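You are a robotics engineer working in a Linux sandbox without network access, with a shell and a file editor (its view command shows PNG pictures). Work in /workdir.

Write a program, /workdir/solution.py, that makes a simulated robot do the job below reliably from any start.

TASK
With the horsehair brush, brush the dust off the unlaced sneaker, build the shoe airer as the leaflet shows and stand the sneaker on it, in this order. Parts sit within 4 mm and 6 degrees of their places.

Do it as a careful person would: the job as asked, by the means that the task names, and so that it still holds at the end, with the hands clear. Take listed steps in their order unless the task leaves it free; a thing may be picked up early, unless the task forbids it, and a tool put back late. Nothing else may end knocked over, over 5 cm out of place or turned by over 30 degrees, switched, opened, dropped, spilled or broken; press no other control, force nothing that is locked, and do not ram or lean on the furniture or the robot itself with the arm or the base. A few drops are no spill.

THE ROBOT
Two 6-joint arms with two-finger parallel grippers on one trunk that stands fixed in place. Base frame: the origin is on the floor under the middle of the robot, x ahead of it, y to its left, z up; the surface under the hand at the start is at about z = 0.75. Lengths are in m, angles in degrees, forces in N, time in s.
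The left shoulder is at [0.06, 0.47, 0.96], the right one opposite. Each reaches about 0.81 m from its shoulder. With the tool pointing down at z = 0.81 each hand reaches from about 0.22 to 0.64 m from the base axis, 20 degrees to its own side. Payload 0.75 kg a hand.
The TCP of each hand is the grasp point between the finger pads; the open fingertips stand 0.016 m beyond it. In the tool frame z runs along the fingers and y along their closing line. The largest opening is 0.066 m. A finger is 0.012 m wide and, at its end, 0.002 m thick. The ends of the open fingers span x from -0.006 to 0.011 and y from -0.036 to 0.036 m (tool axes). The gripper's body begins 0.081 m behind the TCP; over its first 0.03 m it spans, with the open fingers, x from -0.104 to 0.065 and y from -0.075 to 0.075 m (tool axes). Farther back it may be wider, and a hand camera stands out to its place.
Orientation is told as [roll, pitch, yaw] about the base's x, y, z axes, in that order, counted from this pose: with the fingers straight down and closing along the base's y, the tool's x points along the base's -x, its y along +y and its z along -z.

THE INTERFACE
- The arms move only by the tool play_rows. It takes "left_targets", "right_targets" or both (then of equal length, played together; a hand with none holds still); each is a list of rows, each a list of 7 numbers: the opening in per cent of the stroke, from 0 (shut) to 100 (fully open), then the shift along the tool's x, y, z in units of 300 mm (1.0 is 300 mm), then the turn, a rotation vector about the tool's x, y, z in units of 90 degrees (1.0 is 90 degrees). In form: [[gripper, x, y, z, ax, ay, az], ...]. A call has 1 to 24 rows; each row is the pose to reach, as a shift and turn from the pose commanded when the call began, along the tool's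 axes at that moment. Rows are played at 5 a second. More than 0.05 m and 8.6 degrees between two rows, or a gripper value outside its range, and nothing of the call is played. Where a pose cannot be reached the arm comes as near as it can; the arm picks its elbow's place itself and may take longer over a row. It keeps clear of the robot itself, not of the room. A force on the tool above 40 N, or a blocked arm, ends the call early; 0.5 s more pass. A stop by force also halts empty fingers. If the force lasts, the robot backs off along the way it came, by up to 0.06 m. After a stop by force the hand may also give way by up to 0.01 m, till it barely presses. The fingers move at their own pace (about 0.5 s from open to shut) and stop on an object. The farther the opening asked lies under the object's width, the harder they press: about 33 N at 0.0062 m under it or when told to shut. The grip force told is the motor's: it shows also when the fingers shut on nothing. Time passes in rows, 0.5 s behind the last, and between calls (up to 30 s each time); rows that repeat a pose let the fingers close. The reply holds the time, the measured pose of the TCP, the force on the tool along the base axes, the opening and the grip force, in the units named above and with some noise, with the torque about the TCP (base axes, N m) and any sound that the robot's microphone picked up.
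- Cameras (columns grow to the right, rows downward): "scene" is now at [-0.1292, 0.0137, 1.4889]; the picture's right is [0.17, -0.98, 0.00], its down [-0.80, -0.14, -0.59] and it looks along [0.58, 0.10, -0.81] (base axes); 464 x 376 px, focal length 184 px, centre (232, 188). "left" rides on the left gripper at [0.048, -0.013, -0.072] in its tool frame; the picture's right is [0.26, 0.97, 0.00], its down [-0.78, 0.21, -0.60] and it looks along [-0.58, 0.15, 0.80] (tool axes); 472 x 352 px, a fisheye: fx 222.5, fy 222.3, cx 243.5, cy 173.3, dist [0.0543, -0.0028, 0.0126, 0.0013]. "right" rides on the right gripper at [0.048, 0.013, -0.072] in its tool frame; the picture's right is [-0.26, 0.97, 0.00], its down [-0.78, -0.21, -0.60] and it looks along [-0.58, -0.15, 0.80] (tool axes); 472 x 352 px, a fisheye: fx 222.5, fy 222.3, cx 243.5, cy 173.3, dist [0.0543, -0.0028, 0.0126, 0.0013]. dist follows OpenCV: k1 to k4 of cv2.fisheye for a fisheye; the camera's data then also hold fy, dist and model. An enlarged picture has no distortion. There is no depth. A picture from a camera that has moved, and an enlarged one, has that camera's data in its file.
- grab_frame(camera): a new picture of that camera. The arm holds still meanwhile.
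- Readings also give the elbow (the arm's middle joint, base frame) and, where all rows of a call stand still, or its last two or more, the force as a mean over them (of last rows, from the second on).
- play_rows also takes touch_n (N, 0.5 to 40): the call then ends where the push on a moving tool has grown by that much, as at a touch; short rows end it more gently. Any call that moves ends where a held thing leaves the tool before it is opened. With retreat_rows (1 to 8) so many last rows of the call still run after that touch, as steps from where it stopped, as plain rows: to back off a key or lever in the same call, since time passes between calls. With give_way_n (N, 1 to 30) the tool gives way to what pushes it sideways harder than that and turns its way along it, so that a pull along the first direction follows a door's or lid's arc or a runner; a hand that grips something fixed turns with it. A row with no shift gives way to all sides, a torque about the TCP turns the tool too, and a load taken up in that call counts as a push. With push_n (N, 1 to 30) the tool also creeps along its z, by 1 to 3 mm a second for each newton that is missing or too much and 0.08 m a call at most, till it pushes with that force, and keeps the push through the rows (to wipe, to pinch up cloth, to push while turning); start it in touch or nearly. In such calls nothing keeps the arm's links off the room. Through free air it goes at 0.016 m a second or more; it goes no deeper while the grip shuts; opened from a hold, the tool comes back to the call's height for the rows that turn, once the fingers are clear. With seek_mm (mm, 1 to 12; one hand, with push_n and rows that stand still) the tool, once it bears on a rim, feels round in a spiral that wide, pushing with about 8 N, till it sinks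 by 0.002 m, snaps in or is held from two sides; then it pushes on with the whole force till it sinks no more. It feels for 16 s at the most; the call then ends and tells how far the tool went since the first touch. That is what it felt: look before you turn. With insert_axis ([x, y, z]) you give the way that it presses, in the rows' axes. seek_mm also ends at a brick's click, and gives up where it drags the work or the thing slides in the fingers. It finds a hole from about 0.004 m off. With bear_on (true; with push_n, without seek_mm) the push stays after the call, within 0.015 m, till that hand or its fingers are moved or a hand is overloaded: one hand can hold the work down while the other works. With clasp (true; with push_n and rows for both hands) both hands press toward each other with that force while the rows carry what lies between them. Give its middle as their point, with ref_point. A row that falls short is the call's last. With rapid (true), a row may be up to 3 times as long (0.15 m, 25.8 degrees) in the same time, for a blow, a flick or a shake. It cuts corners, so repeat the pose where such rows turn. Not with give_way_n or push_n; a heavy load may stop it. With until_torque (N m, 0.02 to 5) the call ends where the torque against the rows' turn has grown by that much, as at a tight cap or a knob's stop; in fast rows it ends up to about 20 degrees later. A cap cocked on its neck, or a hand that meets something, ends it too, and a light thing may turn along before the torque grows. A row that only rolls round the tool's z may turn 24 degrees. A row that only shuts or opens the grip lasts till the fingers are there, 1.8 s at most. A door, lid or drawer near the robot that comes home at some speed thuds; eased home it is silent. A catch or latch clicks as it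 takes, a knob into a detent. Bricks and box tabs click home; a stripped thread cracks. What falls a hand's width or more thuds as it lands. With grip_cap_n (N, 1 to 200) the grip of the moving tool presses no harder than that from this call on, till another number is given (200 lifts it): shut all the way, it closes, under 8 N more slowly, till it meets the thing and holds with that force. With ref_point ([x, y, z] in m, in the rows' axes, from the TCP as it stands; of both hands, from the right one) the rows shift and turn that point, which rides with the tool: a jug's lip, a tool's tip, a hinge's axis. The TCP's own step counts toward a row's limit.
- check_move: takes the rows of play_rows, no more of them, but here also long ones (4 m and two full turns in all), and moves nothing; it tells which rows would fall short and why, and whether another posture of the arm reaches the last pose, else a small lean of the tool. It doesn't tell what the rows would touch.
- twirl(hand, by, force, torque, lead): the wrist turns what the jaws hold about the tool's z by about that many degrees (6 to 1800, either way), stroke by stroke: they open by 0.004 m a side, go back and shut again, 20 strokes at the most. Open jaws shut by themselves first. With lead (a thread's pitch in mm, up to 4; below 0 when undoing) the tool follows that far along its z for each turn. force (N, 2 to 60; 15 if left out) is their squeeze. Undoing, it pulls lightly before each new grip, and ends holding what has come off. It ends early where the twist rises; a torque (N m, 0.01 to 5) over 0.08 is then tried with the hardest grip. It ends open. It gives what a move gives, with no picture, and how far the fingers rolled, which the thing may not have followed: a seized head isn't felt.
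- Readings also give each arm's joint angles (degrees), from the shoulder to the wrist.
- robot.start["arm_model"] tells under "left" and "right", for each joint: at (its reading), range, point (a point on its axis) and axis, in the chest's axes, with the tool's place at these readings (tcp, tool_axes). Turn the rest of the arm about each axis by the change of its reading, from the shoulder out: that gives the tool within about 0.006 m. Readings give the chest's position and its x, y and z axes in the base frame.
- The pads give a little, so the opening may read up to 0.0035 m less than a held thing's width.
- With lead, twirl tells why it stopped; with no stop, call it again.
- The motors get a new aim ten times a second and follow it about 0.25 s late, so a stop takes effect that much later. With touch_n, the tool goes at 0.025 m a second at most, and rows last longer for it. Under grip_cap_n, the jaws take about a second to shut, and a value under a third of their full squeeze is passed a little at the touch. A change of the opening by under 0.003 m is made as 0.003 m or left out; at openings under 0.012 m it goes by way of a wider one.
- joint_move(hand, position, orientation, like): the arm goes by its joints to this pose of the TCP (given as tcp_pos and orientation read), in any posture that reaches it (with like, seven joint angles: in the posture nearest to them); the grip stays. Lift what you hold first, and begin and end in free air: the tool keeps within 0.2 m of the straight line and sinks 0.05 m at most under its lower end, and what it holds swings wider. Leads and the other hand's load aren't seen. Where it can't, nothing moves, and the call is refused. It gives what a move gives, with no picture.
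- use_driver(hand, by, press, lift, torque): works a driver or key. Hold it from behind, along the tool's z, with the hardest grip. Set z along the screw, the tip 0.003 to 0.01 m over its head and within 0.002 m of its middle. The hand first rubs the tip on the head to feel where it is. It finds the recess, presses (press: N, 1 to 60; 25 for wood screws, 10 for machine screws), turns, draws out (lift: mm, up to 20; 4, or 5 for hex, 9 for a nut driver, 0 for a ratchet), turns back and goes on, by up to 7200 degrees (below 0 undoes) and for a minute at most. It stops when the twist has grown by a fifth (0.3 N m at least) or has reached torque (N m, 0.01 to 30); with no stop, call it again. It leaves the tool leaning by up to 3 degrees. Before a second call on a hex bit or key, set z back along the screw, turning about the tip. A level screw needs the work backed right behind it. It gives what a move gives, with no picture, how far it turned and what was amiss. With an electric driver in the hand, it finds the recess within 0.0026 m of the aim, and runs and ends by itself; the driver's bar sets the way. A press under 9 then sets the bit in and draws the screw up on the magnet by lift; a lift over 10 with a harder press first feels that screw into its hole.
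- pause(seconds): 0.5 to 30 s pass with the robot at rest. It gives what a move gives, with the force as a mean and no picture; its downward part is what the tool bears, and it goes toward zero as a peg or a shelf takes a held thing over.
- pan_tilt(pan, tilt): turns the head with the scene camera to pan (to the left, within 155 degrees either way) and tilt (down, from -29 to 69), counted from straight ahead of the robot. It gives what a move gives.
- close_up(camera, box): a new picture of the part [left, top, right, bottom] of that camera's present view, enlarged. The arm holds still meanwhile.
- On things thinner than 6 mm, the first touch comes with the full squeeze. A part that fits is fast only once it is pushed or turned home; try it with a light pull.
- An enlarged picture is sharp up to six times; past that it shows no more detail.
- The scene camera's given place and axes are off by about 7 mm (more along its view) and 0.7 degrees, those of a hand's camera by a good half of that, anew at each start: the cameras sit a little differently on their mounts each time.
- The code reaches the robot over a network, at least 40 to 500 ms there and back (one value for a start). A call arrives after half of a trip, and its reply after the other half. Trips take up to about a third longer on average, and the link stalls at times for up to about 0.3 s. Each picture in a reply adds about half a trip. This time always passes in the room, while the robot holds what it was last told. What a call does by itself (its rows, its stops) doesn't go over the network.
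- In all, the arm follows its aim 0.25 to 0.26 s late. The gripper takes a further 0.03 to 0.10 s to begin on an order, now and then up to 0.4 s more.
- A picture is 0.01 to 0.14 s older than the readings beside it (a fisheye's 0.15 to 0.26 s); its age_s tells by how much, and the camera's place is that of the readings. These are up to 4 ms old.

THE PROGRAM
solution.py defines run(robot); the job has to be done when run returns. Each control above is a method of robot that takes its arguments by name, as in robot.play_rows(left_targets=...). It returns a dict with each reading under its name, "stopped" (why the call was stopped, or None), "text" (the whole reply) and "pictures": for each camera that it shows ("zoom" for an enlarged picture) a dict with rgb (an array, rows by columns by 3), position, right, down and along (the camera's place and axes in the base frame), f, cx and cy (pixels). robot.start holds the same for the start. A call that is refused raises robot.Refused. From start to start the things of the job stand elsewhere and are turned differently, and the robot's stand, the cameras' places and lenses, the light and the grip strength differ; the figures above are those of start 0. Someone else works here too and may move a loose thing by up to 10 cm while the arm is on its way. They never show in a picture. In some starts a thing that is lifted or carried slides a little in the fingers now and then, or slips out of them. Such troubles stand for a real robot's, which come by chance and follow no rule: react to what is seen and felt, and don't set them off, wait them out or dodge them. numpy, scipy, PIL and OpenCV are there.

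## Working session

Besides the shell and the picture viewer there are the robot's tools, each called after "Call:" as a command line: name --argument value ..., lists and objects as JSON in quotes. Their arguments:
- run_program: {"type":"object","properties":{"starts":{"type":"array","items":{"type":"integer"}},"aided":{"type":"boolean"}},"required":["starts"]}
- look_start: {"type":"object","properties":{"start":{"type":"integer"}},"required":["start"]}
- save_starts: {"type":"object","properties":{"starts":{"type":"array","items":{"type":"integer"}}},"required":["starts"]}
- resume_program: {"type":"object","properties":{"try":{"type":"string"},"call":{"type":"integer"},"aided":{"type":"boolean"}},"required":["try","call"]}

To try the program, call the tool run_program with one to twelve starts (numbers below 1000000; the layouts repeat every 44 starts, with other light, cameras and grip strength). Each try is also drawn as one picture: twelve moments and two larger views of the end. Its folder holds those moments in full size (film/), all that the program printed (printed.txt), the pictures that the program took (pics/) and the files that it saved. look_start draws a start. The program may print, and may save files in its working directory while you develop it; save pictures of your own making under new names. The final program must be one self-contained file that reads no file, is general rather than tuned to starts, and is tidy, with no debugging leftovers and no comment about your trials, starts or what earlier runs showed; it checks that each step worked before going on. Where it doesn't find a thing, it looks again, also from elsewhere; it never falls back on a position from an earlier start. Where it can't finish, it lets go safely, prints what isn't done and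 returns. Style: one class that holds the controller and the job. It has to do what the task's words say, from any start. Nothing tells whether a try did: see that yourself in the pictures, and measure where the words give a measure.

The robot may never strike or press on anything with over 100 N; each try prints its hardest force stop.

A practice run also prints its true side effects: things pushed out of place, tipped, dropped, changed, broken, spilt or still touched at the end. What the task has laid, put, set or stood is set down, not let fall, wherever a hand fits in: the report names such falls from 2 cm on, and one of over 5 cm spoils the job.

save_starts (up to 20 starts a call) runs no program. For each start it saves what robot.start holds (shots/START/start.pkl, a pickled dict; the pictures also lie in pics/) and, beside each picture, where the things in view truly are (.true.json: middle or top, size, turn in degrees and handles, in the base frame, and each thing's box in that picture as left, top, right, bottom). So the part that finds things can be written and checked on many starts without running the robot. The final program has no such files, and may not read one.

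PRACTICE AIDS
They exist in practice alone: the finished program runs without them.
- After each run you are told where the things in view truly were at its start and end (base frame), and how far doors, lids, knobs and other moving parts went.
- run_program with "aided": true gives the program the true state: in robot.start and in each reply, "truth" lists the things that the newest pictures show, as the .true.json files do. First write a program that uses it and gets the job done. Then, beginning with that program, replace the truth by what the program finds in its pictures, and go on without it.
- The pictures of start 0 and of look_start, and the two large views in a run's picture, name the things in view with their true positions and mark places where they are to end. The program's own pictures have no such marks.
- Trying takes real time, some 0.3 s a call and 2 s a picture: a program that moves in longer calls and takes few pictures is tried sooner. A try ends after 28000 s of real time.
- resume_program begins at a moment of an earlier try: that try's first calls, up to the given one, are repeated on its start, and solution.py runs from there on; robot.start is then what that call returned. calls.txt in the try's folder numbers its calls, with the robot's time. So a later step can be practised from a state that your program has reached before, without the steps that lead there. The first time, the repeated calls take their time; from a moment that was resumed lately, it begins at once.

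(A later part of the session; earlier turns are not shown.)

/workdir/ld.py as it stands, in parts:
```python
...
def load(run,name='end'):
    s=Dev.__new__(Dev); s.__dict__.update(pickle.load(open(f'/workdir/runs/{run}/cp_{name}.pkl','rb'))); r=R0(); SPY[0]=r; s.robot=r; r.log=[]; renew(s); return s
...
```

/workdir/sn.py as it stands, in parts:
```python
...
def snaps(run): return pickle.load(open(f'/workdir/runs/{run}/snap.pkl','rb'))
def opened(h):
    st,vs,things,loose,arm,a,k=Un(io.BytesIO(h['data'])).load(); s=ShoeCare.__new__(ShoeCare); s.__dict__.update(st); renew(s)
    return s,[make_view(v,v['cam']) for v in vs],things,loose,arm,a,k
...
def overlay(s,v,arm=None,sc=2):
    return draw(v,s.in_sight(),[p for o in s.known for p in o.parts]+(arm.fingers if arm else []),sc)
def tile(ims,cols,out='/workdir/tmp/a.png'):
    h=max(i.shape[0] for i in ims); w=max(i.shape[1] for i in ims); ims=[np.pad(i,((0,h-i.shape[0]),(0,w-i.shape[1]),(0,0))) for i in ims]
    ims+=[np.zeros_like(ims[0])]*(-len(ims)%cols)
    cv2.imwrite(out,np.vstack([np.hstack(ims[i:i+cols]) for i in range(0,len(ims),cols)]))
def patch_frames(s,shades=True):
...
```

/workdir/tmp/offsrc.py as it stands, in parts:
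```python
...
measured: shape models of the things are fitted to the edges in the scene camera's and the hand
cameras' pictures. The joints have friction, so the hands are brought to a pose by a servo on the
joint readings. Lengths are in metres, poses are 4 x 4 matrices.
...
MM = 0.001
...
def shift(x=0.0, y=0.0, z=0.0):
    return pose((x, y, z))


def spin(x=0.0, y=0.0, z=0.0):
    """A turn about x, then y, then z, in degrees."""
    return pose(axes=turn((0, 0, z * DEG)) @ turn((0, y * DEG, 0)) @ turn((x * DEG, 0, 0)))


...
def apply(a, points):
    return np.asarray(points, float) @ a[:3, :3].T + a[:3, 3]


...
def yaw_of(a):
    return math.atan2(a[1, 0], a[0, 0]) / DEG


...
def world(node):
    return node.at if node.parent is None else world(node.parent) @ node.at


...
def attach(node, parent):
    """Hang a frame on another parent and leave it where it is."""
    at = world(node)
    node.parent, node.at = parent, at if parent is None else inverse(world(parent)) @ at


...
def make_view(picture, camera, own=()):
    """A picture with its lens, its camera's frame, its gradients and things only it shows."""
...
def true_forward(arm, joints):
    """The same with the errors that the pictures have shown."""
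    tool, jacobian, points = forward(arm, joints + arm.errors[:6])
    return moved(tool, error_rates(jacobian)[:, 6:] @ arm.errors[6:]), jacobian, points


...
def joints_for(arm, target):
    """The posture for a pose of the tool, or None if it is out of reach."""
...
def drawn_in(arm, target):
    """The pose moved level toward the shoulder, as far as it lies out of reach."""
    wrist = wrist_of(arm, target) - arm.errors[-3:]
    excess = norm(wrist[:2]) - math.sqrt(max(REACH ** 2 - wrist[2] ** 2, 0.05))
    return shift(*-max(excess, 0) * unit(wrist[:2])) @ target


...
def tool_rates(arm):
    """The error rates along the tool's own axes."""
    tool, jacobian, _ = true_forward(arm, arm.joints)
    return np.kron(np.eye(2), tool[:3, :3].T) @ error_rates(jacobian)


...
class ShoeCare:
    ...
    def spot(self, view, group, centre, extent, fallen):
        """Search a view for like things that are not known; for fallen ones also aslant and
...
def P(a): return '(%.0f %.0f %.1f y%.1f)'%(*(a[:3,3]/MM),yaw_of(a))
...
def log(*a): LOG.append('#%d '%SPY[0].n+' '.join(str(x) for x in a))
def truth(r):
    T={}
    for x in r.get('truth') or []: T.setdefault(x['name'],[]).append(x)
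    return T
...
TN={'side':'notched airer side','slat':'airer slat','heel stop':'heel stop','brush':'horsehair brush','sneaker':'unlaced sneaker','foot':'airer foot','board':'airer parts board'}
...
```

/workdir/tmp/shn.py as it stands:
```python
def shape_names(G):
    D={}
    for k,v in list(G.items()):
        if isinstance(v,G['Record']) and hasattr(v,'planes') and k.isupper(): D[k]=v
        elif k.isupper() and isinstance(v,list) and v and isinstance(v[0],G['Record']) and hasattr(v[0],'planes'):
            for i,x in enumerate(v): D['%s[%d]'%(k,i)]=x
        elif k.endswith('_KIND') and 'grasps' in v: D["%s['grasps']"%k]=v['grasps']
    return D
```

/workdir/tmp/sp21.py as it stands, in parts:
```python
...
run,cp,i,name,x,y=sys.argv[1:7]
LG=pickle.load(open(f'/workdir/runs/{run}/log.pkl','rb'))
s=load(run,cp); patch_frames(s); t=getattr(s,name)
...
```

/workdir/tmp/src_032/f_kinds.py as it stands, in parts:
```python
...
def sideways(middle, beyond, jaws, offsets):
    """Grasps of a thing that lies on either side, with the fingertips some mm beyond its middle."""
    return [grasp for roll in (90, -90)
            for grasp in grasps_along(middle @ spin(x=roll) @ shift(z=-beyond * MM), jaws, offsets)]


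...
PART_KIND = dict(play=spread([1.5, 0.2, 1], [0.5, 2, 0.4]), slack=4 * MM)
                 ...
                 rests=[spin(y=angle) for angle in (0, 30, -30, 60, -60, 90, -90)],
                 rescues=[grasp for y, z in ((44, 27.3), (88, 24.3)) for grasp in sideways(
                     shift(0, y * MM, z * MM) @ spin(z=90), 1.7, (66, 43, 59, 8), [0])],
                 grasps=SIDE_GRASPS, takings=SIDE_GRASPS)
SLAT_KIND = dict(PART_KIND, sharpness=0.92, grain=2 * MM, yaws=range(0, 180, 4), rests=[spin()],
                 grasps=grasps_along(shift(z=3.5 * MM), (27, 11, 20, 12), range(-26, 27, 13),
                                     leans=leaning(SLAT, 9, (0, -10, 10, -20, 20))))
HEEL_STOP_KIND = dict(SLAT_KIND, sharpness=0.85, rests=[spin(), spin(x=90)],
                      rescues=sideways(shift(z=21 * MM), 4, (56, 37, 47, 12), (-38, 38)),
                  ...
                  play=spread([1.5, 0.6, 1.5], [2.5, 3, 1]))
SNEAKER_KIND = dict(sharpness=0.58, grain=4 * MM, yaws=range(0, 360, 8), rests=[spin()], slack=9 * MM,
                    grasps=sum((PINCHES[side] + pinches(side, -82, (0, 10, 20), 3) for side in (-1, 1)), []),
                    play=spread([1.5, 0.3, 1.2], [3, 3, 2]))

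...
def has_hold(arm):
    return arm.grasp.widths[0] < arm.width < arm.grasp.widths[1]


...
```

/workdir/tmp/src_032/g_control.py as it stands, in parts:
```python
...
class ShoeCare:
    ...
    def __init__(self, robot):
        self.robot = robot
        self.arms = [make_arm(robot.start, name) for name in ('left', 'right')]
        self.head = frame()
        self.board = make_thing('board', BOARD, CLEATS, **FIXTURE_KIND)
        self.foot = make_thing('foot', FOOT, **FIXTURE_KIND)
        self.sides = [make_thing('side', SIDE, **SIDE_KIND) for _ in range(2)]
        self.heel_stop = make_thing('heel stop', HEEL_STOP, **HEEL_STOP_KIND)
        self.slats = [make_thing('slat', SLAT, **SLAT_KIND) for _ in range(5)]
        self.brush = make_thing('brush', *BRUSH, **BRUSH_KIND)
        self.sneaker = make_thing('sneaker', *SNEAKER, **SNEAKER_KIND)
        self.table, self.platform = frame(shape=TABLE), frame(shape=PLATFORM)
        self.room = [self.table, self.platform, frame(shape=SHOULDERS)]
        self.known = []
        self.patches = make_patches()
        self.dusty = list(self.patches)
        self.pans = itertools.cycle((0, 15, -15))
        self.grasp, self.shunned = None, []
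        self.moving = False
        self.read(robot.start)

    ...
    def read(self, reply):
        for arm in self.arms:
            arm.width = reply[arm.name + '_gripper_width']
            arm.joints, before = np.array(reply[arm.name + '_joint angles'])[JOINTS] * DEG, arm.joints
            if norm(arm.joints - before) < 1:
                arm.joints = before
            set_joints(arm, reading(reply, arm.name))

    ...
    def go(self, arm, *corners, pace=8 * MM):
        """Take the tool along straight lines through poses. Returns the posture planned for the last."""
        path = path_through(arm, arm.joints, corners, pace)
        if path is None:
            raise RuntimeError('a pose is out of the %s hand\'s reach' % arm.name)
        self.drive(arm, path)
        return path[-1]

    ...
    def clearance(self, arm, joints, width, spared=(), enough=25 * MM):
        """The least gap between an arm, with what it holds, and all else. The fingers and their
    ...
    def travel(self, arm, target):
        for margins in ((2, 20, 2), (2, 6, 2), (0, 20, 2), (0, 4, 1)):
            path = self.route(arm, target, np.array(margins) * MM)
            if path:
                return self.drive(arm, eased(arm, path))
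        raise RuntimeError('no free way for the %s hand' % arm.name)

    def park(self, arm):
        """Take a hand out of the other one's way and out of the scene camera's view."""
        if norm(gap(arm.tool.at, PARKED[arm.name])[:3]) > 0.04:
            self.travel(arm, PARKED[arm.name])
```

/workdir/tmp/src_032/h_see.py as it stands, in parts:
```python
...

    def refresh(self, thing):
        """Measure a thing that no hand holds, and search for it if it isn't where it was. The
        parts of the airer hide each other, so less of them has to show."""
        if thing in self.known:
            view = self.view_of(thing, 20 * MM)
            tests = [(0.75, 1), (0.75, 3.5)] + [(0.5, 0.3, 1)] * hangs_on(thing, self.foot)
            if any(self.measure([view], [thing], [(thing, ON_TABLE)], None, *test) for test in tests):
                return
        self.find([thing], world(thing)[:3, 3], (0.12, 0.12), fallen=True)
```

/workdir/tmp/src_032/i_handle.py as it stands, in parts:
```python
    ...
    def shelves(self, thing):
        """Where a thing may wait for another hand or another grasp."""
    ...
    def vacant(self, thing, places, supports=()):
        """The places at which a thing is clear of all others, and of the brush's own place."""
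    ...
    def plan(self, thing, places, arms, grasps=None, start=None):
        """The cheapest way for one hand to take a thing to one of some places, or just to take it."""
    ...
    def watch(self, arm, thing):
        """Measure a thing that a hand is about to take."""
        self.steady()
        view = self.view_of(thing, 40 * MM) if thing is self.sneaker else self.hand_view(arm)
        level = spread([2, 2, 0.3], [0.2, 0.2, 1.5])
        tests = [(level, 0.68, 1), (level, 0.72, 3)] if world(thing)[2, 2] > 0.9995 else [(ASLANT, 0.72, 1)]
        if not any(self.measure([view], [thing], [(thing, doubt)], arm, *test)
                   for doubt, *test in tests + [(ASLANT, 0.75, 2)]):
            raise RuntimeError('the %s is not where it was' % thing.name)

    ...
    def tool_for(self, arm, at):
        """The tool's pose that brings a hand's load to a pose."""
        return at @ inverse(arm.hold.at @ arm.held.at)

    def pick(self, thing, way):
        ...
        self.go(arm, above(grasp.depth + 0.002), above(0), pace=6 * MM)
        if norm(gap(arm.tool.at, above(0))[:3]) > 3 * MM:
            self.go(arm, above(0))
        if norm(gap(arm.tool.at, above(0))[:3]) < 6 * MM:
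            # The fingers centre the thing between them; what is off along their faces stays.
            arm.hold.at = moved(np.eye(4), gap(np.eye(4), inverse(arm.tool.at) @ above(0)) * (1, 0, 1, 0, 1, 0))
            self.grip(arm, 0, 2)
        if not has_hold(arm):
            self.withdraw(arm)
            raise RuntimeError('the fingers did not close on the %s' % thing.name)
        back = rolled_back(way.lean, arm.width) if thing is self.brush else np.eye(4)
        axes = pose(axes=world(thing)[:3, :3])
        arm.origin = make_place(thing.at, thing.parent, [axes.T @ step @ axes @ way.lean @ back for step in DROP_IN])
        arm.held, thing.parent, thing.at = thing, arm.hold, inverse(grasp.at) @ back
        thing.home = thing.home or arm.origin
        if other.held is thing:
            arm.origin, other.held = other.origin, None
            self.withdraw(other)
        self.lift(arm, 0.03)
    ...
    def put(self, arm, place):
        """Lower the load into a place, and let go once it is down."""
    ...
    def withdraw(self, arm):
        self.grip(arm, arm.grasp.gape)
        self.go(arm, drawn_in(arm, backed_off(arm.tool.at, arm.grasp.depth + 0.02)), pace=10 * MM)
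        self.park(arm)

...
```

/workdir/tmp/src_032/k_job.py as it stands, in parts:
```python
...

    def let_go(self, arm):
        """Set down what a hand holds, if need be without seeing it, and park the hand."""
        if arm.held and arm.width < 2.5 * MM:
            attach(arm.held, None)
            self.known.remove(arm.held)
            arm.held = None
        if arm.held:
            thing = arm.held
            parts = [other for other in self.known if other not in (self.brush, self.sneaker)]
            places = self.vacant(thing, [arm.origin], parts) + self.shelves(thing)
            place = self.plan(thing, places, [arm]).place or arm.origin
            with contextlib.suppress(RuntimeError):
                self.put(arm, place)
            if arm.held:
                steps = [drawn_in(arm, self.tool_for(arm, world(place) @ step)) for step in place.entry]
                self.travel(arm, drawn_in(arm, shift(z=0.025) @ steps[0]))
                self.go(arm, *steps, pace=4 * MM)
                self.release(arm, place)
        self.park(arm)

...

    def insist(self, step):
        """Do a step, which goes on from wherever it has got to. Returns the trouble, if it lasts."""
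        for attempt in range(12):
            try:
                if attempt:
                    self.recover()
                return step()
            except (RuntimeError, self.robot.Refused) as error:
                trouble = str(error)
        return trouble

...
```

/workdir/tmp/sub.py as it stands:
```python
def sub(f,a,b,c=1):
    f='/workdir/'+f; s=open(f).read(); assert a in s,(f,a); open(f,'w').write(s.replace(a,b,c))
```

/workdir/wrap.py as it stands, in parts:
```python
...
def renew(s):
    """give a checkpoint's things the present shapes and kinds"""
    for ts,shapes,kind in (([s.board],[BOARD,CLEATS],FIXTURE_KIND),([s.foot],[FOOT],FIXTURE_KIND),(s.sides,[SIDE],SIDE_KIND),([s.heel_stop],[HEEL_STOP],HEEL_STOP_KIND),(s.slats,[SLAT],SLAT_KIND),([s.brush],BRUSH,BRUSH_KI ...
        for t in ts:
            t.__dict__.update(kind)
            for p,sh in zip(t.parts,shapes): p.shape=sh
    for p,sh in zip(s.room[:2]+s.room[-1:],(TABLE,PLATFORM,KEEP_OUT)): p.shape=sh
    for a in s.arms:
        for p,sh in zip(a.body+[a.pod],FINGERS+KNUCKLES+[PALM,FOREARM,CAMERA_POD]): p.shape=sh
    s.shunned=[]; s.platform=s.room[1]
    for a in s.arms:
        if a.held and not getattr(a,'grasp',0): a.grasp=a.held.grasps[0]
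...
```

```bash
cd /workdir && cat > tmp/t.py <<'E'
from sn import *
for h in snaps('030_start61')[::2]:
    s,vs,things,loose,arm,a,k=opened(h)
    if arm:
        r=tool_rates(arm); e=np.linalg.eigvalsh(r@arm.doubt@r.T)
        if e.min()<1e-9 or h['n']<40: print(h['n'],h['caller'],a,k,'%.2g'%e.min(),np.abs(arm.doubt-arm.doubt.T).max())
E
./py tmp/t.py | head -20; ls runs/033_start50 | grep '^m01[0-3]' | tr '\n' ' '; grep -n '^#11[23] \|^#12[5-9] \|^#130 ' runs/033_start50/dev.txt | cut -c1-220; echo; grep  '^#14[0-9] \|^#15[0-9] ' runs/033_start45/dev.txt | cut -c1-220 | head -30
```

```text
25 calibrate_arm () {'tries': 96, 'least': 0.75} 2.2e-07 4.531626267810507e-20
30 calibrate_arm () {'tries': 96, 'least': 0.75} 6.5e-05 0.0
34 calibrate_arm () {'tries': 96, 'least': 0.75} 3.3e-07 4.695950659577841e-18
38 watch () {'least': 0.68} 6.3e-07 2.15485181781494e-18
m0101_22.jpg m0104_23.jpg m0114_24.jpg m0114_25.jpg m0115_26.jpg m0116_27.jpg m0117_28.jpg m0118_29.jpg m0119_30.jpg m0120_31.jpg m0121_32.jpg m0122_33.jpg m0123_34.jpg m0124_35.jpg m0124_36.jpg m0125_37.jpg m0130_38.jpg m0130_39.jpg m0130_40.jpg m0134_41.jpg m0135_42.jpg m0136_43.jpg m0137_44.jpg m0138_45.jpg m0139_46.jpg m0139_47.jpg 56:#112 FIND heel stop
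57:#113 FOUND (300 -118 756.0 y0.7)up[0. 0. 1.]TRUE(1 -143 776 y-90 t39) err(-16.3 -9.8 0.9) 7s
71:#125  m heel stop OK 75/90 s0.57 (301 -132 756.0 y0.2) TRUE(1 -143 776 y-90 t39) err(-15.9 -24.8 0.9)  heel stop[ 0. -0.  0.  0.  0. -0.] 0.1s
72:#125 PICK heel stop left cost 8.6 grasp [   6.    0.   38.   16.   -0. -179.] lean -15 t=206
73:#130  m heel stop BAD 63/86 s0.40 (301 -132 756.0 y0.2) TRUE(1 -143 776 y-90 t39) err(-15.9 -24.8 0.9) tool[0. 0. 0. 0. 0. 0.] heel stop[0. 0. 0. 0. 0. 0.] 0.1s
74:#130  m heel stop BAD 62/86 s0.40 (301 -132 756.0 y0.2) TRUE(1 -143 776 y-90 t39) err(-15.9 -24.8 0.9) tool[0. 0. 0. 0. 0. 0.] heel stop[0. 0. 0. 0. 0. 0.] 0.2s
75:#130  m heel stop BAD 70/96 s0.26 (301 -132 756.0 y0.2) TRUE(1 -143 776 y-90 t39) err(-15.9 -24.8 0.9) tool[0. 0. 0. 0. 0. 0.] heel stop[0. 0. 0. 0. 0. 0.] 0.2s
76:#130 TROUBLE RuntimeError('the heel stop is not where it was') watch<pick<pick<carry<bring<install<<lambda><f t=235
77:#130 CHECKPOINT t2
78:#130 RECOVER

#142  picked w=47.9
#144  m side BAD 79/159 s0.34 (328 149 804.0 y-1.1) TRUE(49 61 797 y-93 t80) err(3.8 0.8 13.9) tool[0. 0. 0. 0. 0. 0.] [0. 0. 0. 0. 0. 0.] 0.2s
#144  m side BAD 84/155 s0.54 (328 149 804.0 y-1.1) TRUE(49 61 797 y-93 t80) err(3.8 0.8 13.9) tool[0. 0. 0. 0. 0. 0.] [0. 0. 0. 0. 0. 0.] 0.3s
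#144  m side BAD 78/147 s0.69 (333 160 775.4 y62.9) TRUE(49 61 797 y-93 t80) err(9.2 11.8 -14.8) tool[0. 0. 0. 0. 0. 0.] [0. 0. 0. 0. 0. 0.] 0.3s
#144  m side BAD 75/157 s0.50 (322 149 834.7 y-65.7) TRUE(49 61 797 y-93 t80) err(-1.7 0.5 44.5) tool[0. 0. 0. 0. 0. 0.] [0. 0. 0. 0. 0. 0.] 0.3s
#144  m side BAD 5/17 s0.91 (338 180 752.2 y76.8) TRUE(49 61 797 y-93 t80) err(13.8 32.0 -38.0) tool[0. 0. 0. 0. 0. 0.] [0. 0. 0. 0. 0. 0.] 0.3s
#144  m side BAD 74/153 s0.50 (317 159 863.7 y-79.6) TRUE(49 61 797 y-93 t80) err(-6.6 10.8 73.5) tool[0. 0. 0. 0. 0. 0.] [0. 0. 0. 0. 0. 0.] 0.2s
#144  m side BAD 79/159 s0.34 (328 149 804.0 y-1.1) TRUE(49 61 797 y-93 t80) err(3.8 0.8 13.9) tool[0. 0. 0. 0. 0. 0.] [0. 0. 0. 0. 0. 0.] 0.2s
#144  m side OK 84/155 s0.54 (324 149 800.8 y18.7) TRUE(49 61 797 y-93 t80) err(0.0 -1.2 9.6) tool[-0.4 -0.2 -0.  -0.1 -0.  -0. ] [-2.6  0.3 -1.   1.9  3.2  2.2] 0.3s
#148  m side BAD 29/108 s0.30 (288 18 892.5 y-7.9) TRUE(32 -60 876 y-86 t57) err(-34.5 -23.5 43.7) tool[0. 0. 0. 0. 0. 0.] [0. 0. 0. 0. 0. 0.] 0.1s
#148  m side BAD 43/108 s0.45 (288 18 892.5 y-7.9) TRUE(32 -60 876 y-86 t57) err(-34.5 -23.5 43.7) tool[0. 0. 0. 0. 0. 0.] [0. 0. 0. 0. 0. 0.] 0.2s
#148  m side BAD 15/48 s0.28 (313 24 875.0 y15.8) TRUE(32 -60 876 y-86 t57) err(-8.6 -16.8 26.0) tool[0. 0. 0. 0. 0. 0.] [0. 0. 0. 0. 0. 0.] 0.2s
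#148  m side BAD 37/76 s0.51 (264 22 913.2 y-35.4) TRUE(32 -60 876 y-86 t57) err(-58.3 -19.8 64.9) tool[0. 0. 0. 0. 0. 0.] [0. 0. 0. 0. 0. 0.] 0.2s
#148  m side BAD 12/22 s0.63 (337 40 863.0 y34.6) TRUE(32 -60 876 y-86 t57) err(16.1 -0.5 13.8) tool[0. 0. 0. 0. 0. 0.] [0. 0. 0. 0. 0. 0.] 0.2s
#148  m side BAD 23/61 s0.39 (246 36 934.7 y-62.1) TRUE(32 -60 876 y-86 t57) err(-77.2 -6.1 86.8) tool[0. 0. 0. 0. 0. 0.] [0. 0. 0. 0. 0. 0.] 0.2s
#148  m side BAD 29/108 s0.30 (288 18 892.5 y-7.9) TRUE(32 -60 876 y-86 t57) err(-34.5 -23.5 43.7) tool[0. 0. 0. 0. 0. 0.] [0. 0. 0. 0. 0. 0.] 0.1s
#148  m side BAD 43/108 s0.45 (288 18 892.5 y-7.9) TRUE(32 -60 876 y-86 t57) err(-34.5 -23.5 43.7) tool[0. 0. 0. 0. 0. 0.] [0. 0. 0. 0. 0. 0.] 0.2s
#148  m side BAD 15/48 s0.28 (313 24 875.0 y15.8) TRUE(32 -60 876 y-86 t57) err(-8.6 -16.8 26.0) tool[0. 0. 0. 0. 0. 0.] [0. 0. 0. 0. 0. 0.] 0.2s
#148  m side BAD 37/76 s0.51 (264 22 913.2 y-35.4) TRUE(32 -60 876 y-86 t57) err(-58.3 -19.8 64.9) tool[0. 0. 0. 0. 0. 0.] [0. 0. 0. 0. 0. 0.] 0.2s
#148  m side OK 12/22 s0.63 (339 40 860.8 y34.7) TRUE(32 -60 876 y-86 t57) err(17.2 -2.2 12.0) tool[ 0.7 -0.2  0.2  0.4 -0.2  0. ] [-3.5 -0.4  1.1 -0.8  1.5  1.7] 0.2s
#148 PICK side right cost 2.8 grasp [ -0. -14.  53.   8.  -8.  90.] lean 0 t=274
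#152  m side BAD 29/62 s0.47 (337 35 862.7 y34.6) TRUE(30 -60 876 y-84 t57) err(16.7 -5.8 14.0) tool[0. 0. 0. 0. 0. 0.] side[0. 0. 0. 0. 0. 0.] 0.1s
#152  m side BAD 22/45 s0.28 (337 35 862.7 y34.6) TRUE(30 -60 876 y-84 t57) err(16.7 -5.8 14.0) tool[0. 0. 0. 0. 0. 0.] side[0. 0. 0. 0. 0. 0.] 0.2s
#152 TROUBLE RuntimeError('the side is not where it was') watch<pick<pick<carry<hand_over<stand_up<bring<install<<lambda><f t=285
#152 CHECKPOINT t3
#152 RECOVER
#154 PUT side left (14 63 16.5 y-0.8)
#159  m side BAD 39/307 s0.12 (314 143 808.5 y2.2) TRUE(28 57 814 y-100 t83) err(11.7 -1.9 -0.3) tool[0. 0. 0. 0. 0. 0.] [0. 0. 0. 0. 0. 0.] 0.4s
#159  m side OK 264/295 s0.92 (307 145 806.4 y13.2) TRUE(28 57 814 y-100 t83) err(3.5 -4.7 -2.6) tool[ 2.3  3.  -0.2 -0.6 -0.2 -0.4] [-4.6  1.   3.7  6.1  2.3  4.2] 0.5s
#159   off place [-36.8  -4.6 -13.9   8.2   2.2   1.8] F [-1  0  2]
```

```bash
cd /workdir && awk '/^#358 PICK/,/^#461 PICK/' runs/033_start47/dev.txt | cut -c1-230
```

```text
#358 PICK slat right cost 6.6 grasp [-9.  0. 21.  0.  0.  0.] lean 0 t=550
#361  m slat OK 87/89 s0.95 (310 -188 756.0 y0.2) TRUE(0 -169 763 y-90 t0) err(0.7 -0.6 0.4) tool[ 1.3 -0.1  0.1  0.   0.2 -0.1] slat[ 0.5  0.4 -0.   0.   0.   0. ] 0.2s
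#364  m slat OK 100/102 s0.97 (310 -188 756.0 y0.1) TRUE(0 -169 763 y-90 t0) err(0.8 -0.8 0.4) tool[-0.3 -0.2 -0.4  0.   0.  -0.1] slat[ 0.1 -0.1  0.   0.  -0.  -0.1] 0.2s
#367  picked w=13.9
#367 PUT slat right (0 66 44.4 y0.1)
#371  m slat OK 123/125 592/635 s0.88 (309 49 850.3 y0.6) TRUE(0 68 858 y-90 t1) err(-0.6 -0.8 -0.3) tool[ 0.3 -0.5  0.1 -0.  -0.1  0.2] [ 0.4 -0.  -0.5 -0.  -0.1 -0. ] foot[0.1 0.2 0.  0.  0.  0. ] 0.7s
#371   off place [-0.5  1.6 49.9  0.2 -0.7  0.6] F [2 1 3]
#375  m slat OK 110/114 558/598 s0.87 (308 46 817.3 y0.2) TRUE(-1 65 825 y-90 t1) err(-0.7 -1.0 -0.3) tool[-0.1 -0.1 -0.4  0.   0.   0.1] [ 0.  -0.1 -0.   0.  -0.1 -0. ] foot[-0.  -0.1  0.   0.   0.   0. ] 0.5s
#375   off place [-1.7 -1.6 16.9 -0.2  0.2  0.1] F [ -6 -12   0]
#379  m slat OK 109/114 512/569 s0.88 (313 49 809.4 y-0.3) TRUE(4 68 817 y-90 t1) err(-1.6 -1.2 -0.2) tool[-1.7  0.1  0.1  0.1 -0.7  0. ] [-0.8 -0.1 -0.  -0.   1.3  0.1] foot[ 0.5  0.3  0.   0.   0.  -0. ] 0.4s
#379   off place [ 2.4  1.3  9.   0.9  0.2 -0.4] F [ 1  2 13]
#383  m slat OK 114/114 571/613 s1.00 (314 46 825.2 y-0.3) TRUE(3 64 834 y-90 t1) err(0.9 -0.1 -1.4) tool[ 1.7 -0.2 -0.3 -0.1  0.5 -0. ] [ 0.6  0.1  0.2 -0.1 -0.6 -0.2] foot[-0.5  0.1  0.   0.   0.   0. ] 0.6s
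#383   off place [ 3.8 -1.7 24.8 -0.4  0.6 -0.3] F [ 2  2 -5]
#387  m slat OK 113/115 568/607 s1.00 (308 49 822.4 y0.1) TRUE(-3 67 830 y-90 t0) err(0.7 0.1 -0.2) tool[ 0.  -0.2  0.   0.   0.1  0. ] [ 0.2 -0.  -0.   0.  -0.5 -0.1] foot[ 0. -0.  0.  0.  0. -0.] 0.4s
#387   off place [-2.3  1.6 22.   0.3 -0.2  0.1] F [ 8 16 -2]
#391  m slat OK 104/106 505/555 s0.89 (312 49 807.2 y0.1) TRUE(3 66 811 y-90 t1) err(-1.5 0.4 3.6) tool[-2.2  0.2  4.1  0.2 -1.  -0. ] [-0.2 -0.2  0.5  0.1 -0.3  0.1] foot[-0.  -0.1  0.   0.   0.  -0.1] 0.4s
#391   off place [ 1.6  0.9  6.9  0.6 -1.6  0.1] F [1 2 2]
#395  m slat OK 109/111 573/605 s0.87 (310 47 827.9 y0.0) TRUE(0 65 836 y-90 t0) err(0.5 0.7 -0.7) tool[ 1.8 -0.2 -2.9 -0.1  0.8  0.1] [ 0.2  0.1 -0.2 -0.1 -0.   0.1] foot[-0.  -0.5  0.   0.   0.   0.2] 0.5s
#395   off place [ 0.6  0.1 27.5  0.  -0.4 -0.1] F [ 2  4 -5]
#399  m slat OK 112/114 581/597 s0.87 (310 50 826.1 y0.0) TRUE(0 68 834 y-90 t1) err(0.7 0.6 -0.5) tool[ 0.   0.1 -0.2 -0.   0.1 -0. ] [ 0.1 -0.   0.  -0.  -0.2 -0. ] foot[-0.  -0.1  0.   0.   0.  -0. ] 0.4s
#399   off place [ 0.7  3.  25.7  0.6 -0.4 -0.1] F [ -5 -12   0]
#403  m slat OK 105/106 552/581 s0.86 (314 47 800.0 y-0.1) TRUE(4 65 808 y-90 t0) err(-0.3 0.4 -0.6) tool[-0.2 -0.  -0.3 -0.  -0.3  0. ] [-0.2 -0.   0.  -0.   0.1  0.1] foot[ 0.2  0.1  0.   0.   0.  -0. ] 0.4s
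#403   off place [ 3.7 -0.2 -0.4 -0.1 -0.  -0.2] F [ 0 -2  8]
#408  m slat OK 65/65 s1.00 (314 47 800.4 y-0.0) TRUE(4 65 808 y-90 t0) err(-0.5 0.5 -0.2)  slat[ 3.5 -0.1  0.   0.   0.  -0.1] 0.3s
#408 RELEASED slat off [ 3.5 -0.1  0.   0.   0.  -0.1] misplaced [3.5 0.3 0. ] TRUE(4 65 808 y-90 t0) err(-0.5 0.5 -0.2) t=611
#409  m slat OK 64/64 s1.00 (314 47 800.4 y-0.0) TRUE(4 65 808 y-90 t0) err(-0.4 0.4 -0.2)  slat[ 0.1 -0.   0.   0.   0.   0. ] 0.2s
#409 PICK slat left cost 6.7 grasp [ 4.  0. 21.  0.  0.  0.] lean 10 t=611
#412  m slat OK 81/102 s0.79 (314 47 800.3 y-0.1) TRUE(4 65 808 y-90 t0) err(0.1 0.7 -0.2) tool[ 1.2  0.2  0.2 -0.1  0.1  0.1] slat[ 0.5  0.2 -0.  -0.   0.  -0. ] 0.2s
#415  m slat OK 94/121 s0.78 (314 47 800.3 y-0.1) TRUE(4 65 808 y-90 t0) err(0.0 0.6 -0.2) tool[-0.   0.  -0.4  0.   0.   0. ] slat[-0.1 -0.1 -0.  -0.   0.  -0. ] 0.2s
#418  picked w=13.9
#418 PUT slat left (0 66 44.4 y0.1)
#422  m slat OK 133/138 589/669 s0.98 (311 49 849.1 y0.2) TRUE(1 66 856 y-90 t0) err(-0.2 1.2 0.5) tool[ 0.4  0.1  0.1 -0.1  0.1 -0. ] [ 0.9  0.1 -0.6 -0.  -0.1 -0. ] foot[-0.2 -0.2  0.   0.   0.   0. ] 0.5s
#422   off place [ 0.9  1.6 48.7  0.1 -0.4  0. ] F [ 5 -8 -2]
#426  m slat OK 126/131 604/655 s0.99 (310 46 822.8 y0.0) TRUE(1 64 830 y-90 t0) err(-0.6 0.7 0.3) tool[ 0.3 -0.3 -0.1 -0.   0.1 -0. ] [ 0.5 -0.1 -0.3  0.1  0.1 -0. ] foot[ 0.1 -0.   0.   0.   0.   0. ] 0.5s
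#426   off place [ 0.5 -1.  22.5 -0.3 -0.1 -0.1] F [0 0 2]
#430  m slat OK 117/124 549/619 s0.98 (310 47 801.3 y0.0) TRUE(2 65 808 y-90 t0) err(-1.6 0.7 0.8) tool[-0.5  0.  -0.1 -0.1 -0.1 -0. ] [-0.2 -0.1 -0.2  0.1  0.7  0.1] foot[ 0.1 -0.1  0.   0.   0.   0. ] 0.6s
#430   off place [ 0.5  0.   1.  -0.6  0.3 -0.2] F [-1  0 10]
#434  m slat OK 65/65 s1.00 (311 47 800.4 y0.1) TRUE(1 65 808 y-90 t0) err(0.4 0.5 -0.2)  slat[ 1.6 -0.1  0.   0.   0.  -0.1] 0.3s
#434 RELEASED slat off [ 1.6 -0.1  0.   0.   0.  -0.1] misplaced [1.6 0.3 0. ] TRUE(1 65 808 y-90 t0) err(0.4 0.5 -0.2) t=650
#435  m slat OK 71/72 s0.96 (310 -231 756.0 y0.1) TRUE(-1 -213 763 y-90 t0) err(1.0 0.4 0.4)  slat[ 0. -0.  0.  0.  0. -0.] 0.2s
#435 PICK slat right cost 9.3 grasp [ 4.  0. 21.  0.  0.  0.] lean -20 t=650
#438  m slat OK 82/82 s1.00 (309 -231 756.0 y0.1) TRUE(-1 -213 763 y-90 t0) err(0.3 0.2 0.4) tool[-0.7 -1.2 -0.3 -0.2  0.  -0. ] slat[-0.8 -0.3 -0.  -0.   0.  -0.1] 0.1s
#441  m slat OK 96/96 s1.00 (311 -231 756.0 y0.3) TRUE(-1 -213 763 y-90 t0) err(1.7 0.9 0.4) tool[0.  1.1 1.6 0.5 0.2 0.1] slat[ 1.4  0.7  0.  -0.  -0.   0.2] 0.1s
#444  picked w=13.9
#444 PUT slat right (0 22 50.4 y0.1)
#448  m slat OK 133/135 711/796 s0.99 (308 2 855.6 y0.4) TRUE(-2 20 863 y-90 t1) err(0.4 0.3 0.0) tool[ 0.9 -0.7  0.  -0.  -0.1  0.1] [ 1.4 -0.2 -1.6  0.   0.4  0. ] foot[-0.1  0.   0.   0.   0.  -0.1] 0.6s
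#448   off place [-1.6 -1.3 49.2 -0.3  0.1  0.3] F [-2 -4  2]
#452  m slat OK 120/123 670/740 s0.99 (309 3 827.0 y0.1) TRUE(0 21 834 y-90 t2) err(-0.6 0.7 0.4) tool[ 0.3 -0.1 -0.1  0.   0.1  0.1] [ 1.   0.  -0.2 -0.1  0.7  0.2] foot[-0.  0.  0.  0.  0.  0.] 0.6s
#452   off place [-0.7  0.2 20.5  0.3  0.7 -0. ] F [-2 -5  0]
#456  m slat OK 122/123 643/733 s1.00 (313 3 807.7 y-0.1) TRUE(4 21 815 y-90 t1) err(-0.9 0.4 0.1) tool[ 0.8 -0.1 -0.2 -0.1  0.3 -0. ] [ 0.5  0.1 -0.2 -0.1  0.9 -0. ] foot[-0.1  0.1  0.   0.   0.  -0. ] 0.5s
#456   off place [ 3.  -0.2  1.2  0.2  0.8 -0.2] F [2 2 5]
#460  m slat OK 70/70 s1.00 (314 3 806.4 y0.1) TRUE(4 21 814 y-90 t0) err(0.5 0.4 -0.1)  slat[ 4.5 -0.1  0.   0.   0.  -0. ] 0.3s
#460 RELEASED slat off [ 4.5 -0.2  0.   0.   0.  -0. ] misplaced [4.5 0.2 0. ] TRUE(4 21 814 y-90 t0) err(0.5 0.4 -0.1) t=686
#461  m slat OK 70/70 s1.00 (315 3 806.4 y0.0) TRUE(4 21 814 y-90 t0) err(0.7 0.4 -0.1)  slat[ 0.2 -0.1  0.   0.   0.  -0.1] 0.3s
#461 PICK slat right cost 1.7 grasp [ 4.  0. 21.  0.  0.  0.] lean 0 t=686
```

```bash
cd /workdir && cat > /tmp/e.py <<'E'
from sub import sub
sub('src/f_kinds.py',"""                 rescues=[grasp for y, z in ((44, 27.3), (88, 24.3)) for grasp in sideways(
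                     shift(0, y * MM, z * MM) @ spin(z=90), 1.7, (66, 43, 59, 8), [0])],
""","""                 rescues=sideways(shift(0, 44 * MM, 27.3 * MM) @ spin(z=90), 1.7, (66, 49, 59, 8), [0]),
""")
sub('src/f_kinds.py',"""SLAT_KIND = dict(PART_KIND, sharpness=0.92, grain=2 * MM, yaws=range(0, 180, 4), rests=[spin()],
""","""SLAT_KIND = dict(PART_KIND, sharpness=0.92, grain=2 * MM, yaws=range(0, 180, 4), rescues=[], takings=[],
                 rests=[spin(x=roll, y=pitch) for roll, pitch in ((0, 0), (0, 18), (0, -18), (25, 0), (-25, 0))],
""")
sub('src/f_kinds.py',"rests=[spin(), spin(x=90)],","rests=[spin(x=angle) for angle in (0, 30, -30, 60, -60, 90)],")
sub('src/f_kinds.py',"rests=[spin()], slack=9 * MM,\n","rests=[spin()], slack=9 * MM,\n                    rescues=[], takings=[],\n")
sub('src/g_control.py',"self.known = []\n","self.known, self.lost = [], []\n")
sub('src/h_see.py','''    def refresh(self, thing):''','''    def forget(self, thing):
        """Have a thing that no hand holds searched for anew."""
        if all(arm.held is not thing for arm in self.arms):
            attach(thing, None)
            self.known.remove(thing)
            self.lost.append(thing)

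    def refresh(self, thing):''')
sub('src/i_handle.py',"""            raise RuntimeError('the %s is not where it was' % thing.name)""","""            self.forget(thing)
            raise RuntimeError('the %s is not where it was' % thing.name)""")
sub('src/i_handle.py',"""            self.withdraw(arm)
            raise RuntimeError('the fingers did not close""","""            self.withdraw(arm)
            self.forget(thing)
            raise RuntimeError('the fingers did not close""")
a=open('src/k_job.py').read(); i=a.index('    def let_go(self'); j=a.index('    def insist(')
a=a[:i]+'''    def lower_blindly(self, arm, place):
        """Take a load over a place, if there is a way, and straight down till it bears on something."""
        with contextlib.suppress(RuntimeError):
            self.travel(arm, drawn_in(arm, shift(z=0.045) @ self.tool_for(arm, world(place) @ place.entry[-1])))
        tool, joints = arm.tool.at, arm.joints
        while joints is not None and self.clearance(arm, joints, arm.width, (), MM) > 0:
            tool = true_forward(arm, joints)[0]
            joints = joints_for(arm, drawn_in(arm, shift(z=-2 * MM) @ tool))
        self.go(arm, drawn_in(arm, shift(z=-4 * MM) @ tool), pace=4 * MM)

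    def let_go(self, arm):
        """Set down what a hand holds, if need be without seeing it, and park the hand."""
        thing = arm.held
        if thing and arm.width > 2.5 * MM:
            parts = [other for other in self.known if other not in (self.brush, self.sneaker)]
            places = self.vacant(thing, [arm.origin], parts) + self.shelves(thing)
            place = self.plan(thing, places, [arm]).place or arm.origin
            with contextlib.suppress(RuntimeError):
                self.put(arm, place)
            if arm.held:
                self.lower_blindly(arm, place)
        if arm.held:
            arm.held = None
            self.forget(thing)
            self.withdraw(arm)
        self.park(arm)

    def recover(self):
        """After a mishap: empty and park both hands, and look at everything anew."""
        self.shunned.append(self.grasp)
        for arm in sorted(self.arms, key=lambda arm: bool(arm.held) and has_hold(arm)):
            self.let_go(arm)
            while self.lost:
                self.refresh(self.lost.pop())
        for thing in [thing for thing in self.known if thing is not self.board]:
            with contextlib.suppress(RuntimeError):
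                self.refresh(thing)

'''+a[j:]
open('src/k_job.py','w').write(a)
sub('wrap.py',"s.shunned=[]; ","s.shunned=[]; s.lost=[]; ")
E
PYTHONPATH=tmp python3 /tmp/e.py; ./py tmp/sp21.py 033_start50 t2 113 heel_stop 316 -130 130
```

```text
1 (301 -132 756.0 y0.2) [0. 0. 1.] 16.515873997Traceback (most recent call last):
  File "/workdir/tmp/sp21.py", line 14, in <module>
    try: s.watch(a,t); print('watch ok',P(world(t)),world(t)[:3,2])
         ~~~~~~~^^^^^
  File "/workdir/tmp/offsrc.py", line 1418, in watch
    self.forget(thing)
    ~~~~~~~~~~~^^^^^^^
  File "/workdir/tmp/offsrc.py", line 1291, in forget
    self.known.remove(thing)
    ~~~~~~~~~~~~~~~~~^^^^^^^
ValueError: list.remove(x): x not in list
```

View /workdir/tmp/a.png

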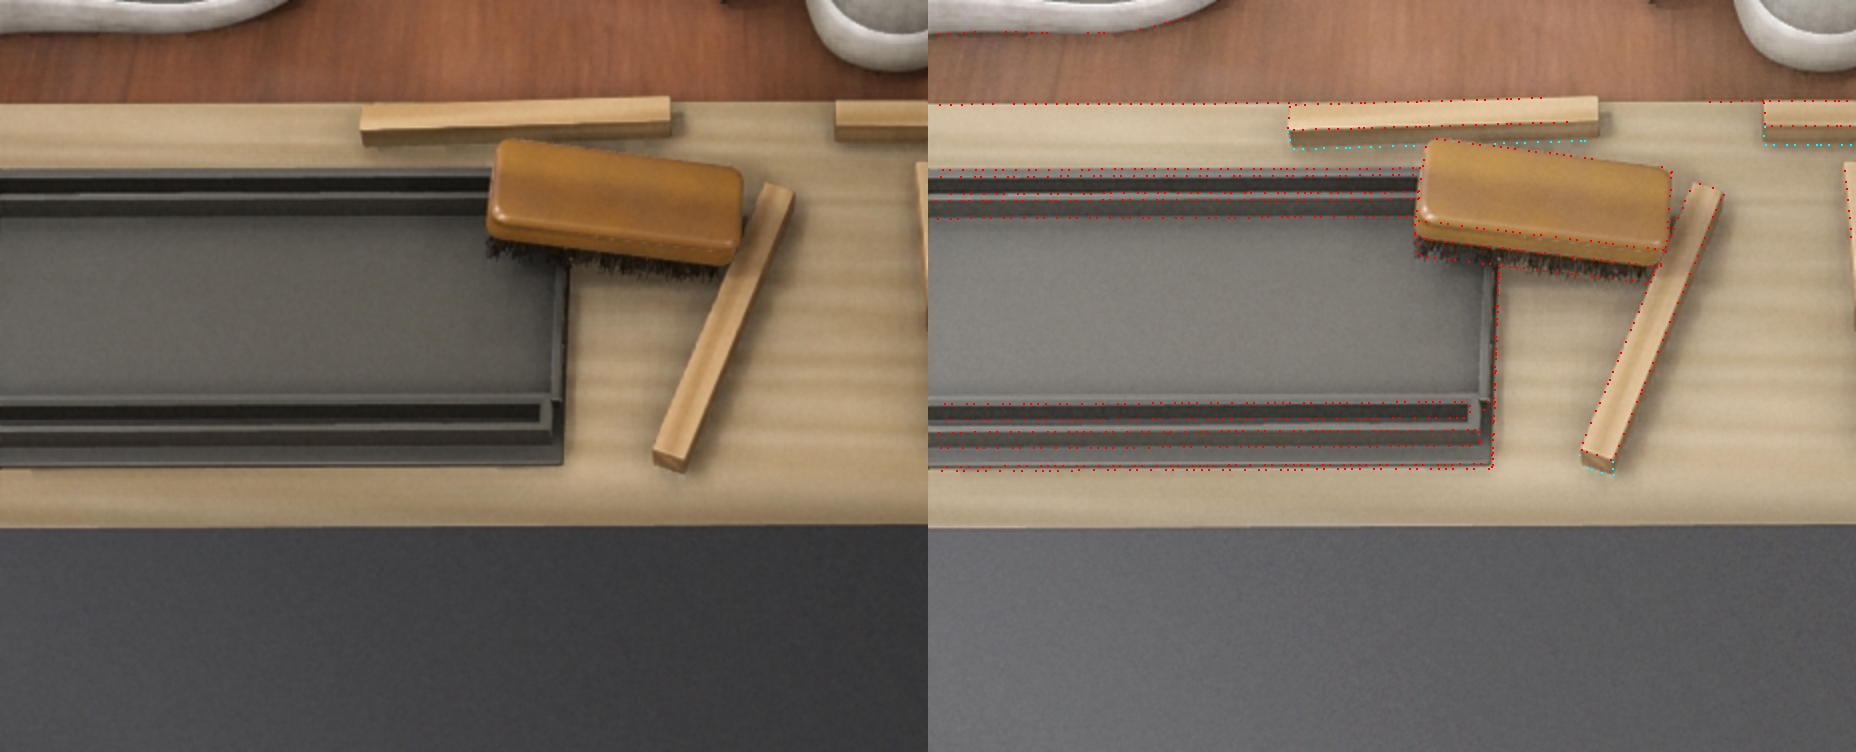

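```bash
cd /workdir && cat > tmp/sp22.py <<'E'
from sn import *
run,cp,i,name,x,y=sys.argv[1:7]
LG=pickle.load(open(f'/workdir/runs/{run}/log.pkl','rb'))
s=load(run,cp); patch_frames(s); t=eval('s.'+name)
if t in s.known: s.known.remove(t)
v=make_view(LG[int(i)][2]['pictures']['zoom'],s.head); t0=time.process_time()
G=s.spot.__func__.__globals__; _s=G['search']; _f=G['fit']
C=lambda p:(apply(p,t.corners).mean(0)/MM).round()
def se(*a):
    r=_s(*a); print([(round(float(x),2),*C(p)[:2].astype(int).tolist(),round(yaw_of(p))) for x,p in r]); return r
def f(v,t,w,free,tries):
    r=_f(v,t,w,free,tries); p=free[0][0].at
    if tries==1 and r.met.sum()>.6*r.count.sum(): print('    ',C(p),'y%.0f'%yaw_of(p),p[:3,2].round(2),r.met,r.count,'%.2f'%r.support)
    return r
G['search']=se; G['fit']=f
m=s.spot(v,[t],np.array([float(x),float(y),750])*MM,(.12,.12),True)
print(len(m),P(world(t)),world(t)[:3,2],time.process_time()-t0); print([(x['centre'],x['yaw'],x['tilt']) for x in truth(LG[int(i)][2]).get(TN[t.name],[])],world(s.foot)[:3,3])
tile([cv2.resize(v.rgb[:,:,::-1].astype(np.uint8),None,fx=2,fy=2),overlay(s,v)],2)
E
./py tmp/sp22.py 033_start50 t1 113 heel_stop 316 -130
```

```text
[(0.65, 304, -116, 0), (0.59, 322, -116, 0), (0.55, 344, -116, 0), (0.52, 370, -116, 0), (0.51, 356, -54, 88)]
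     [ 293. -129.  791.] y0 [0. 0. 1.] [59.] [70.] 0.61
     [ 317. -118.  777.] y1 [0. 0. 1.] [42.] [64.] 0.47
     [ 341. -118.  777.] y1 [0. 0. 1.] [36.] [55.] 0.45
[(0.65, 304, -116, 0), (0.59, 322, -116, 0), (0.55, 344, -116, 0), (0.52, 370, -116, 0), (0.51, 356, -54, 88)]
     [ 285. -126.  792.] y-0 [ 0.02 -0.14  0.99] [81.] [101.] 0.58
     [ 295. -126.  796.] y1 [-0.07 -0.13  0.99] [75.] [100.] 0.50
     [ 296. -125.  798.] y1 [-0.11 -0.13  0.98] [74.] [99.] 0.55
     [ 351. -126.  796.] y2 [-0.14 -0.12  0.98] [48.] [70.] 0.26
[(0.58, 311, -118, 176), (0.51, 293, -118, 176), (0.48, 339, -120, 176), (0.45, 313, -106, 4), (0.44, 357, -120, 176)]
     [ 274. -101.  836.] y179 [0.08 0.67 0.74] [60.] [81.] 0.56
     [ 268. -109.  784.] y-178 [-0.11  0.71  0.7 ] [36.] [58.] 0.32
     [ 277. -101.  835.] y179 [0.11 0.67 0.73] [60.] [78.] 0.64
     [ 299. -105.  805.] y2 [-0.18 -0.44  0.88] [53.] [72.] 0.59
     [ 351. -109.  784.] y180 [0.02 0.71 0.7 ] [36.] [53.] 0.33
[(0.7, 310, -118, 0), (0.6, 424, -250, 88), (0.59, 424, -200, 92), (0.57, 424, -232, 88), (0.57, 424, -182, 92)]
     [ 278. -101.  833.] y-1 [0.11 0.67 0.73] [62.] [81.] 0.61
[(0.66, 326, -104, 0), (0.59, 315, -124, 176), (0.58, 344, -104, 0), (0.58, 318, -86, 0), (0.57, 308, -104, 0)]
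[(0.55, 314, -124, 0), (0.51, 323, -104, 176), (0.51, 262, -53, 92), (0.45, 262, -27, 88), (0.44, 376, -51, 88)]
[(0.71, 326, -99, 0), (0.63, 330, -81, 0), (0.57, 325, -111, 176), (0.55, 334, -37, 0), (0.55, 330, -57, 0)]
     [279. -71. 846.] y-1 [-0.01 -1.   -0.04] [54.] [89.] 0.86
     [ 303. -124.  787.] y180 [ 0.    1.   -0.09] [63.] [83.] 0.67
0 (303 -145 788.5 y-0.0) [ 0.    1.   -0.09] 15.532451643
[([0.316, -0.108, 0.776], -90.0, 39)] [0.32 0.03 0.76]
```

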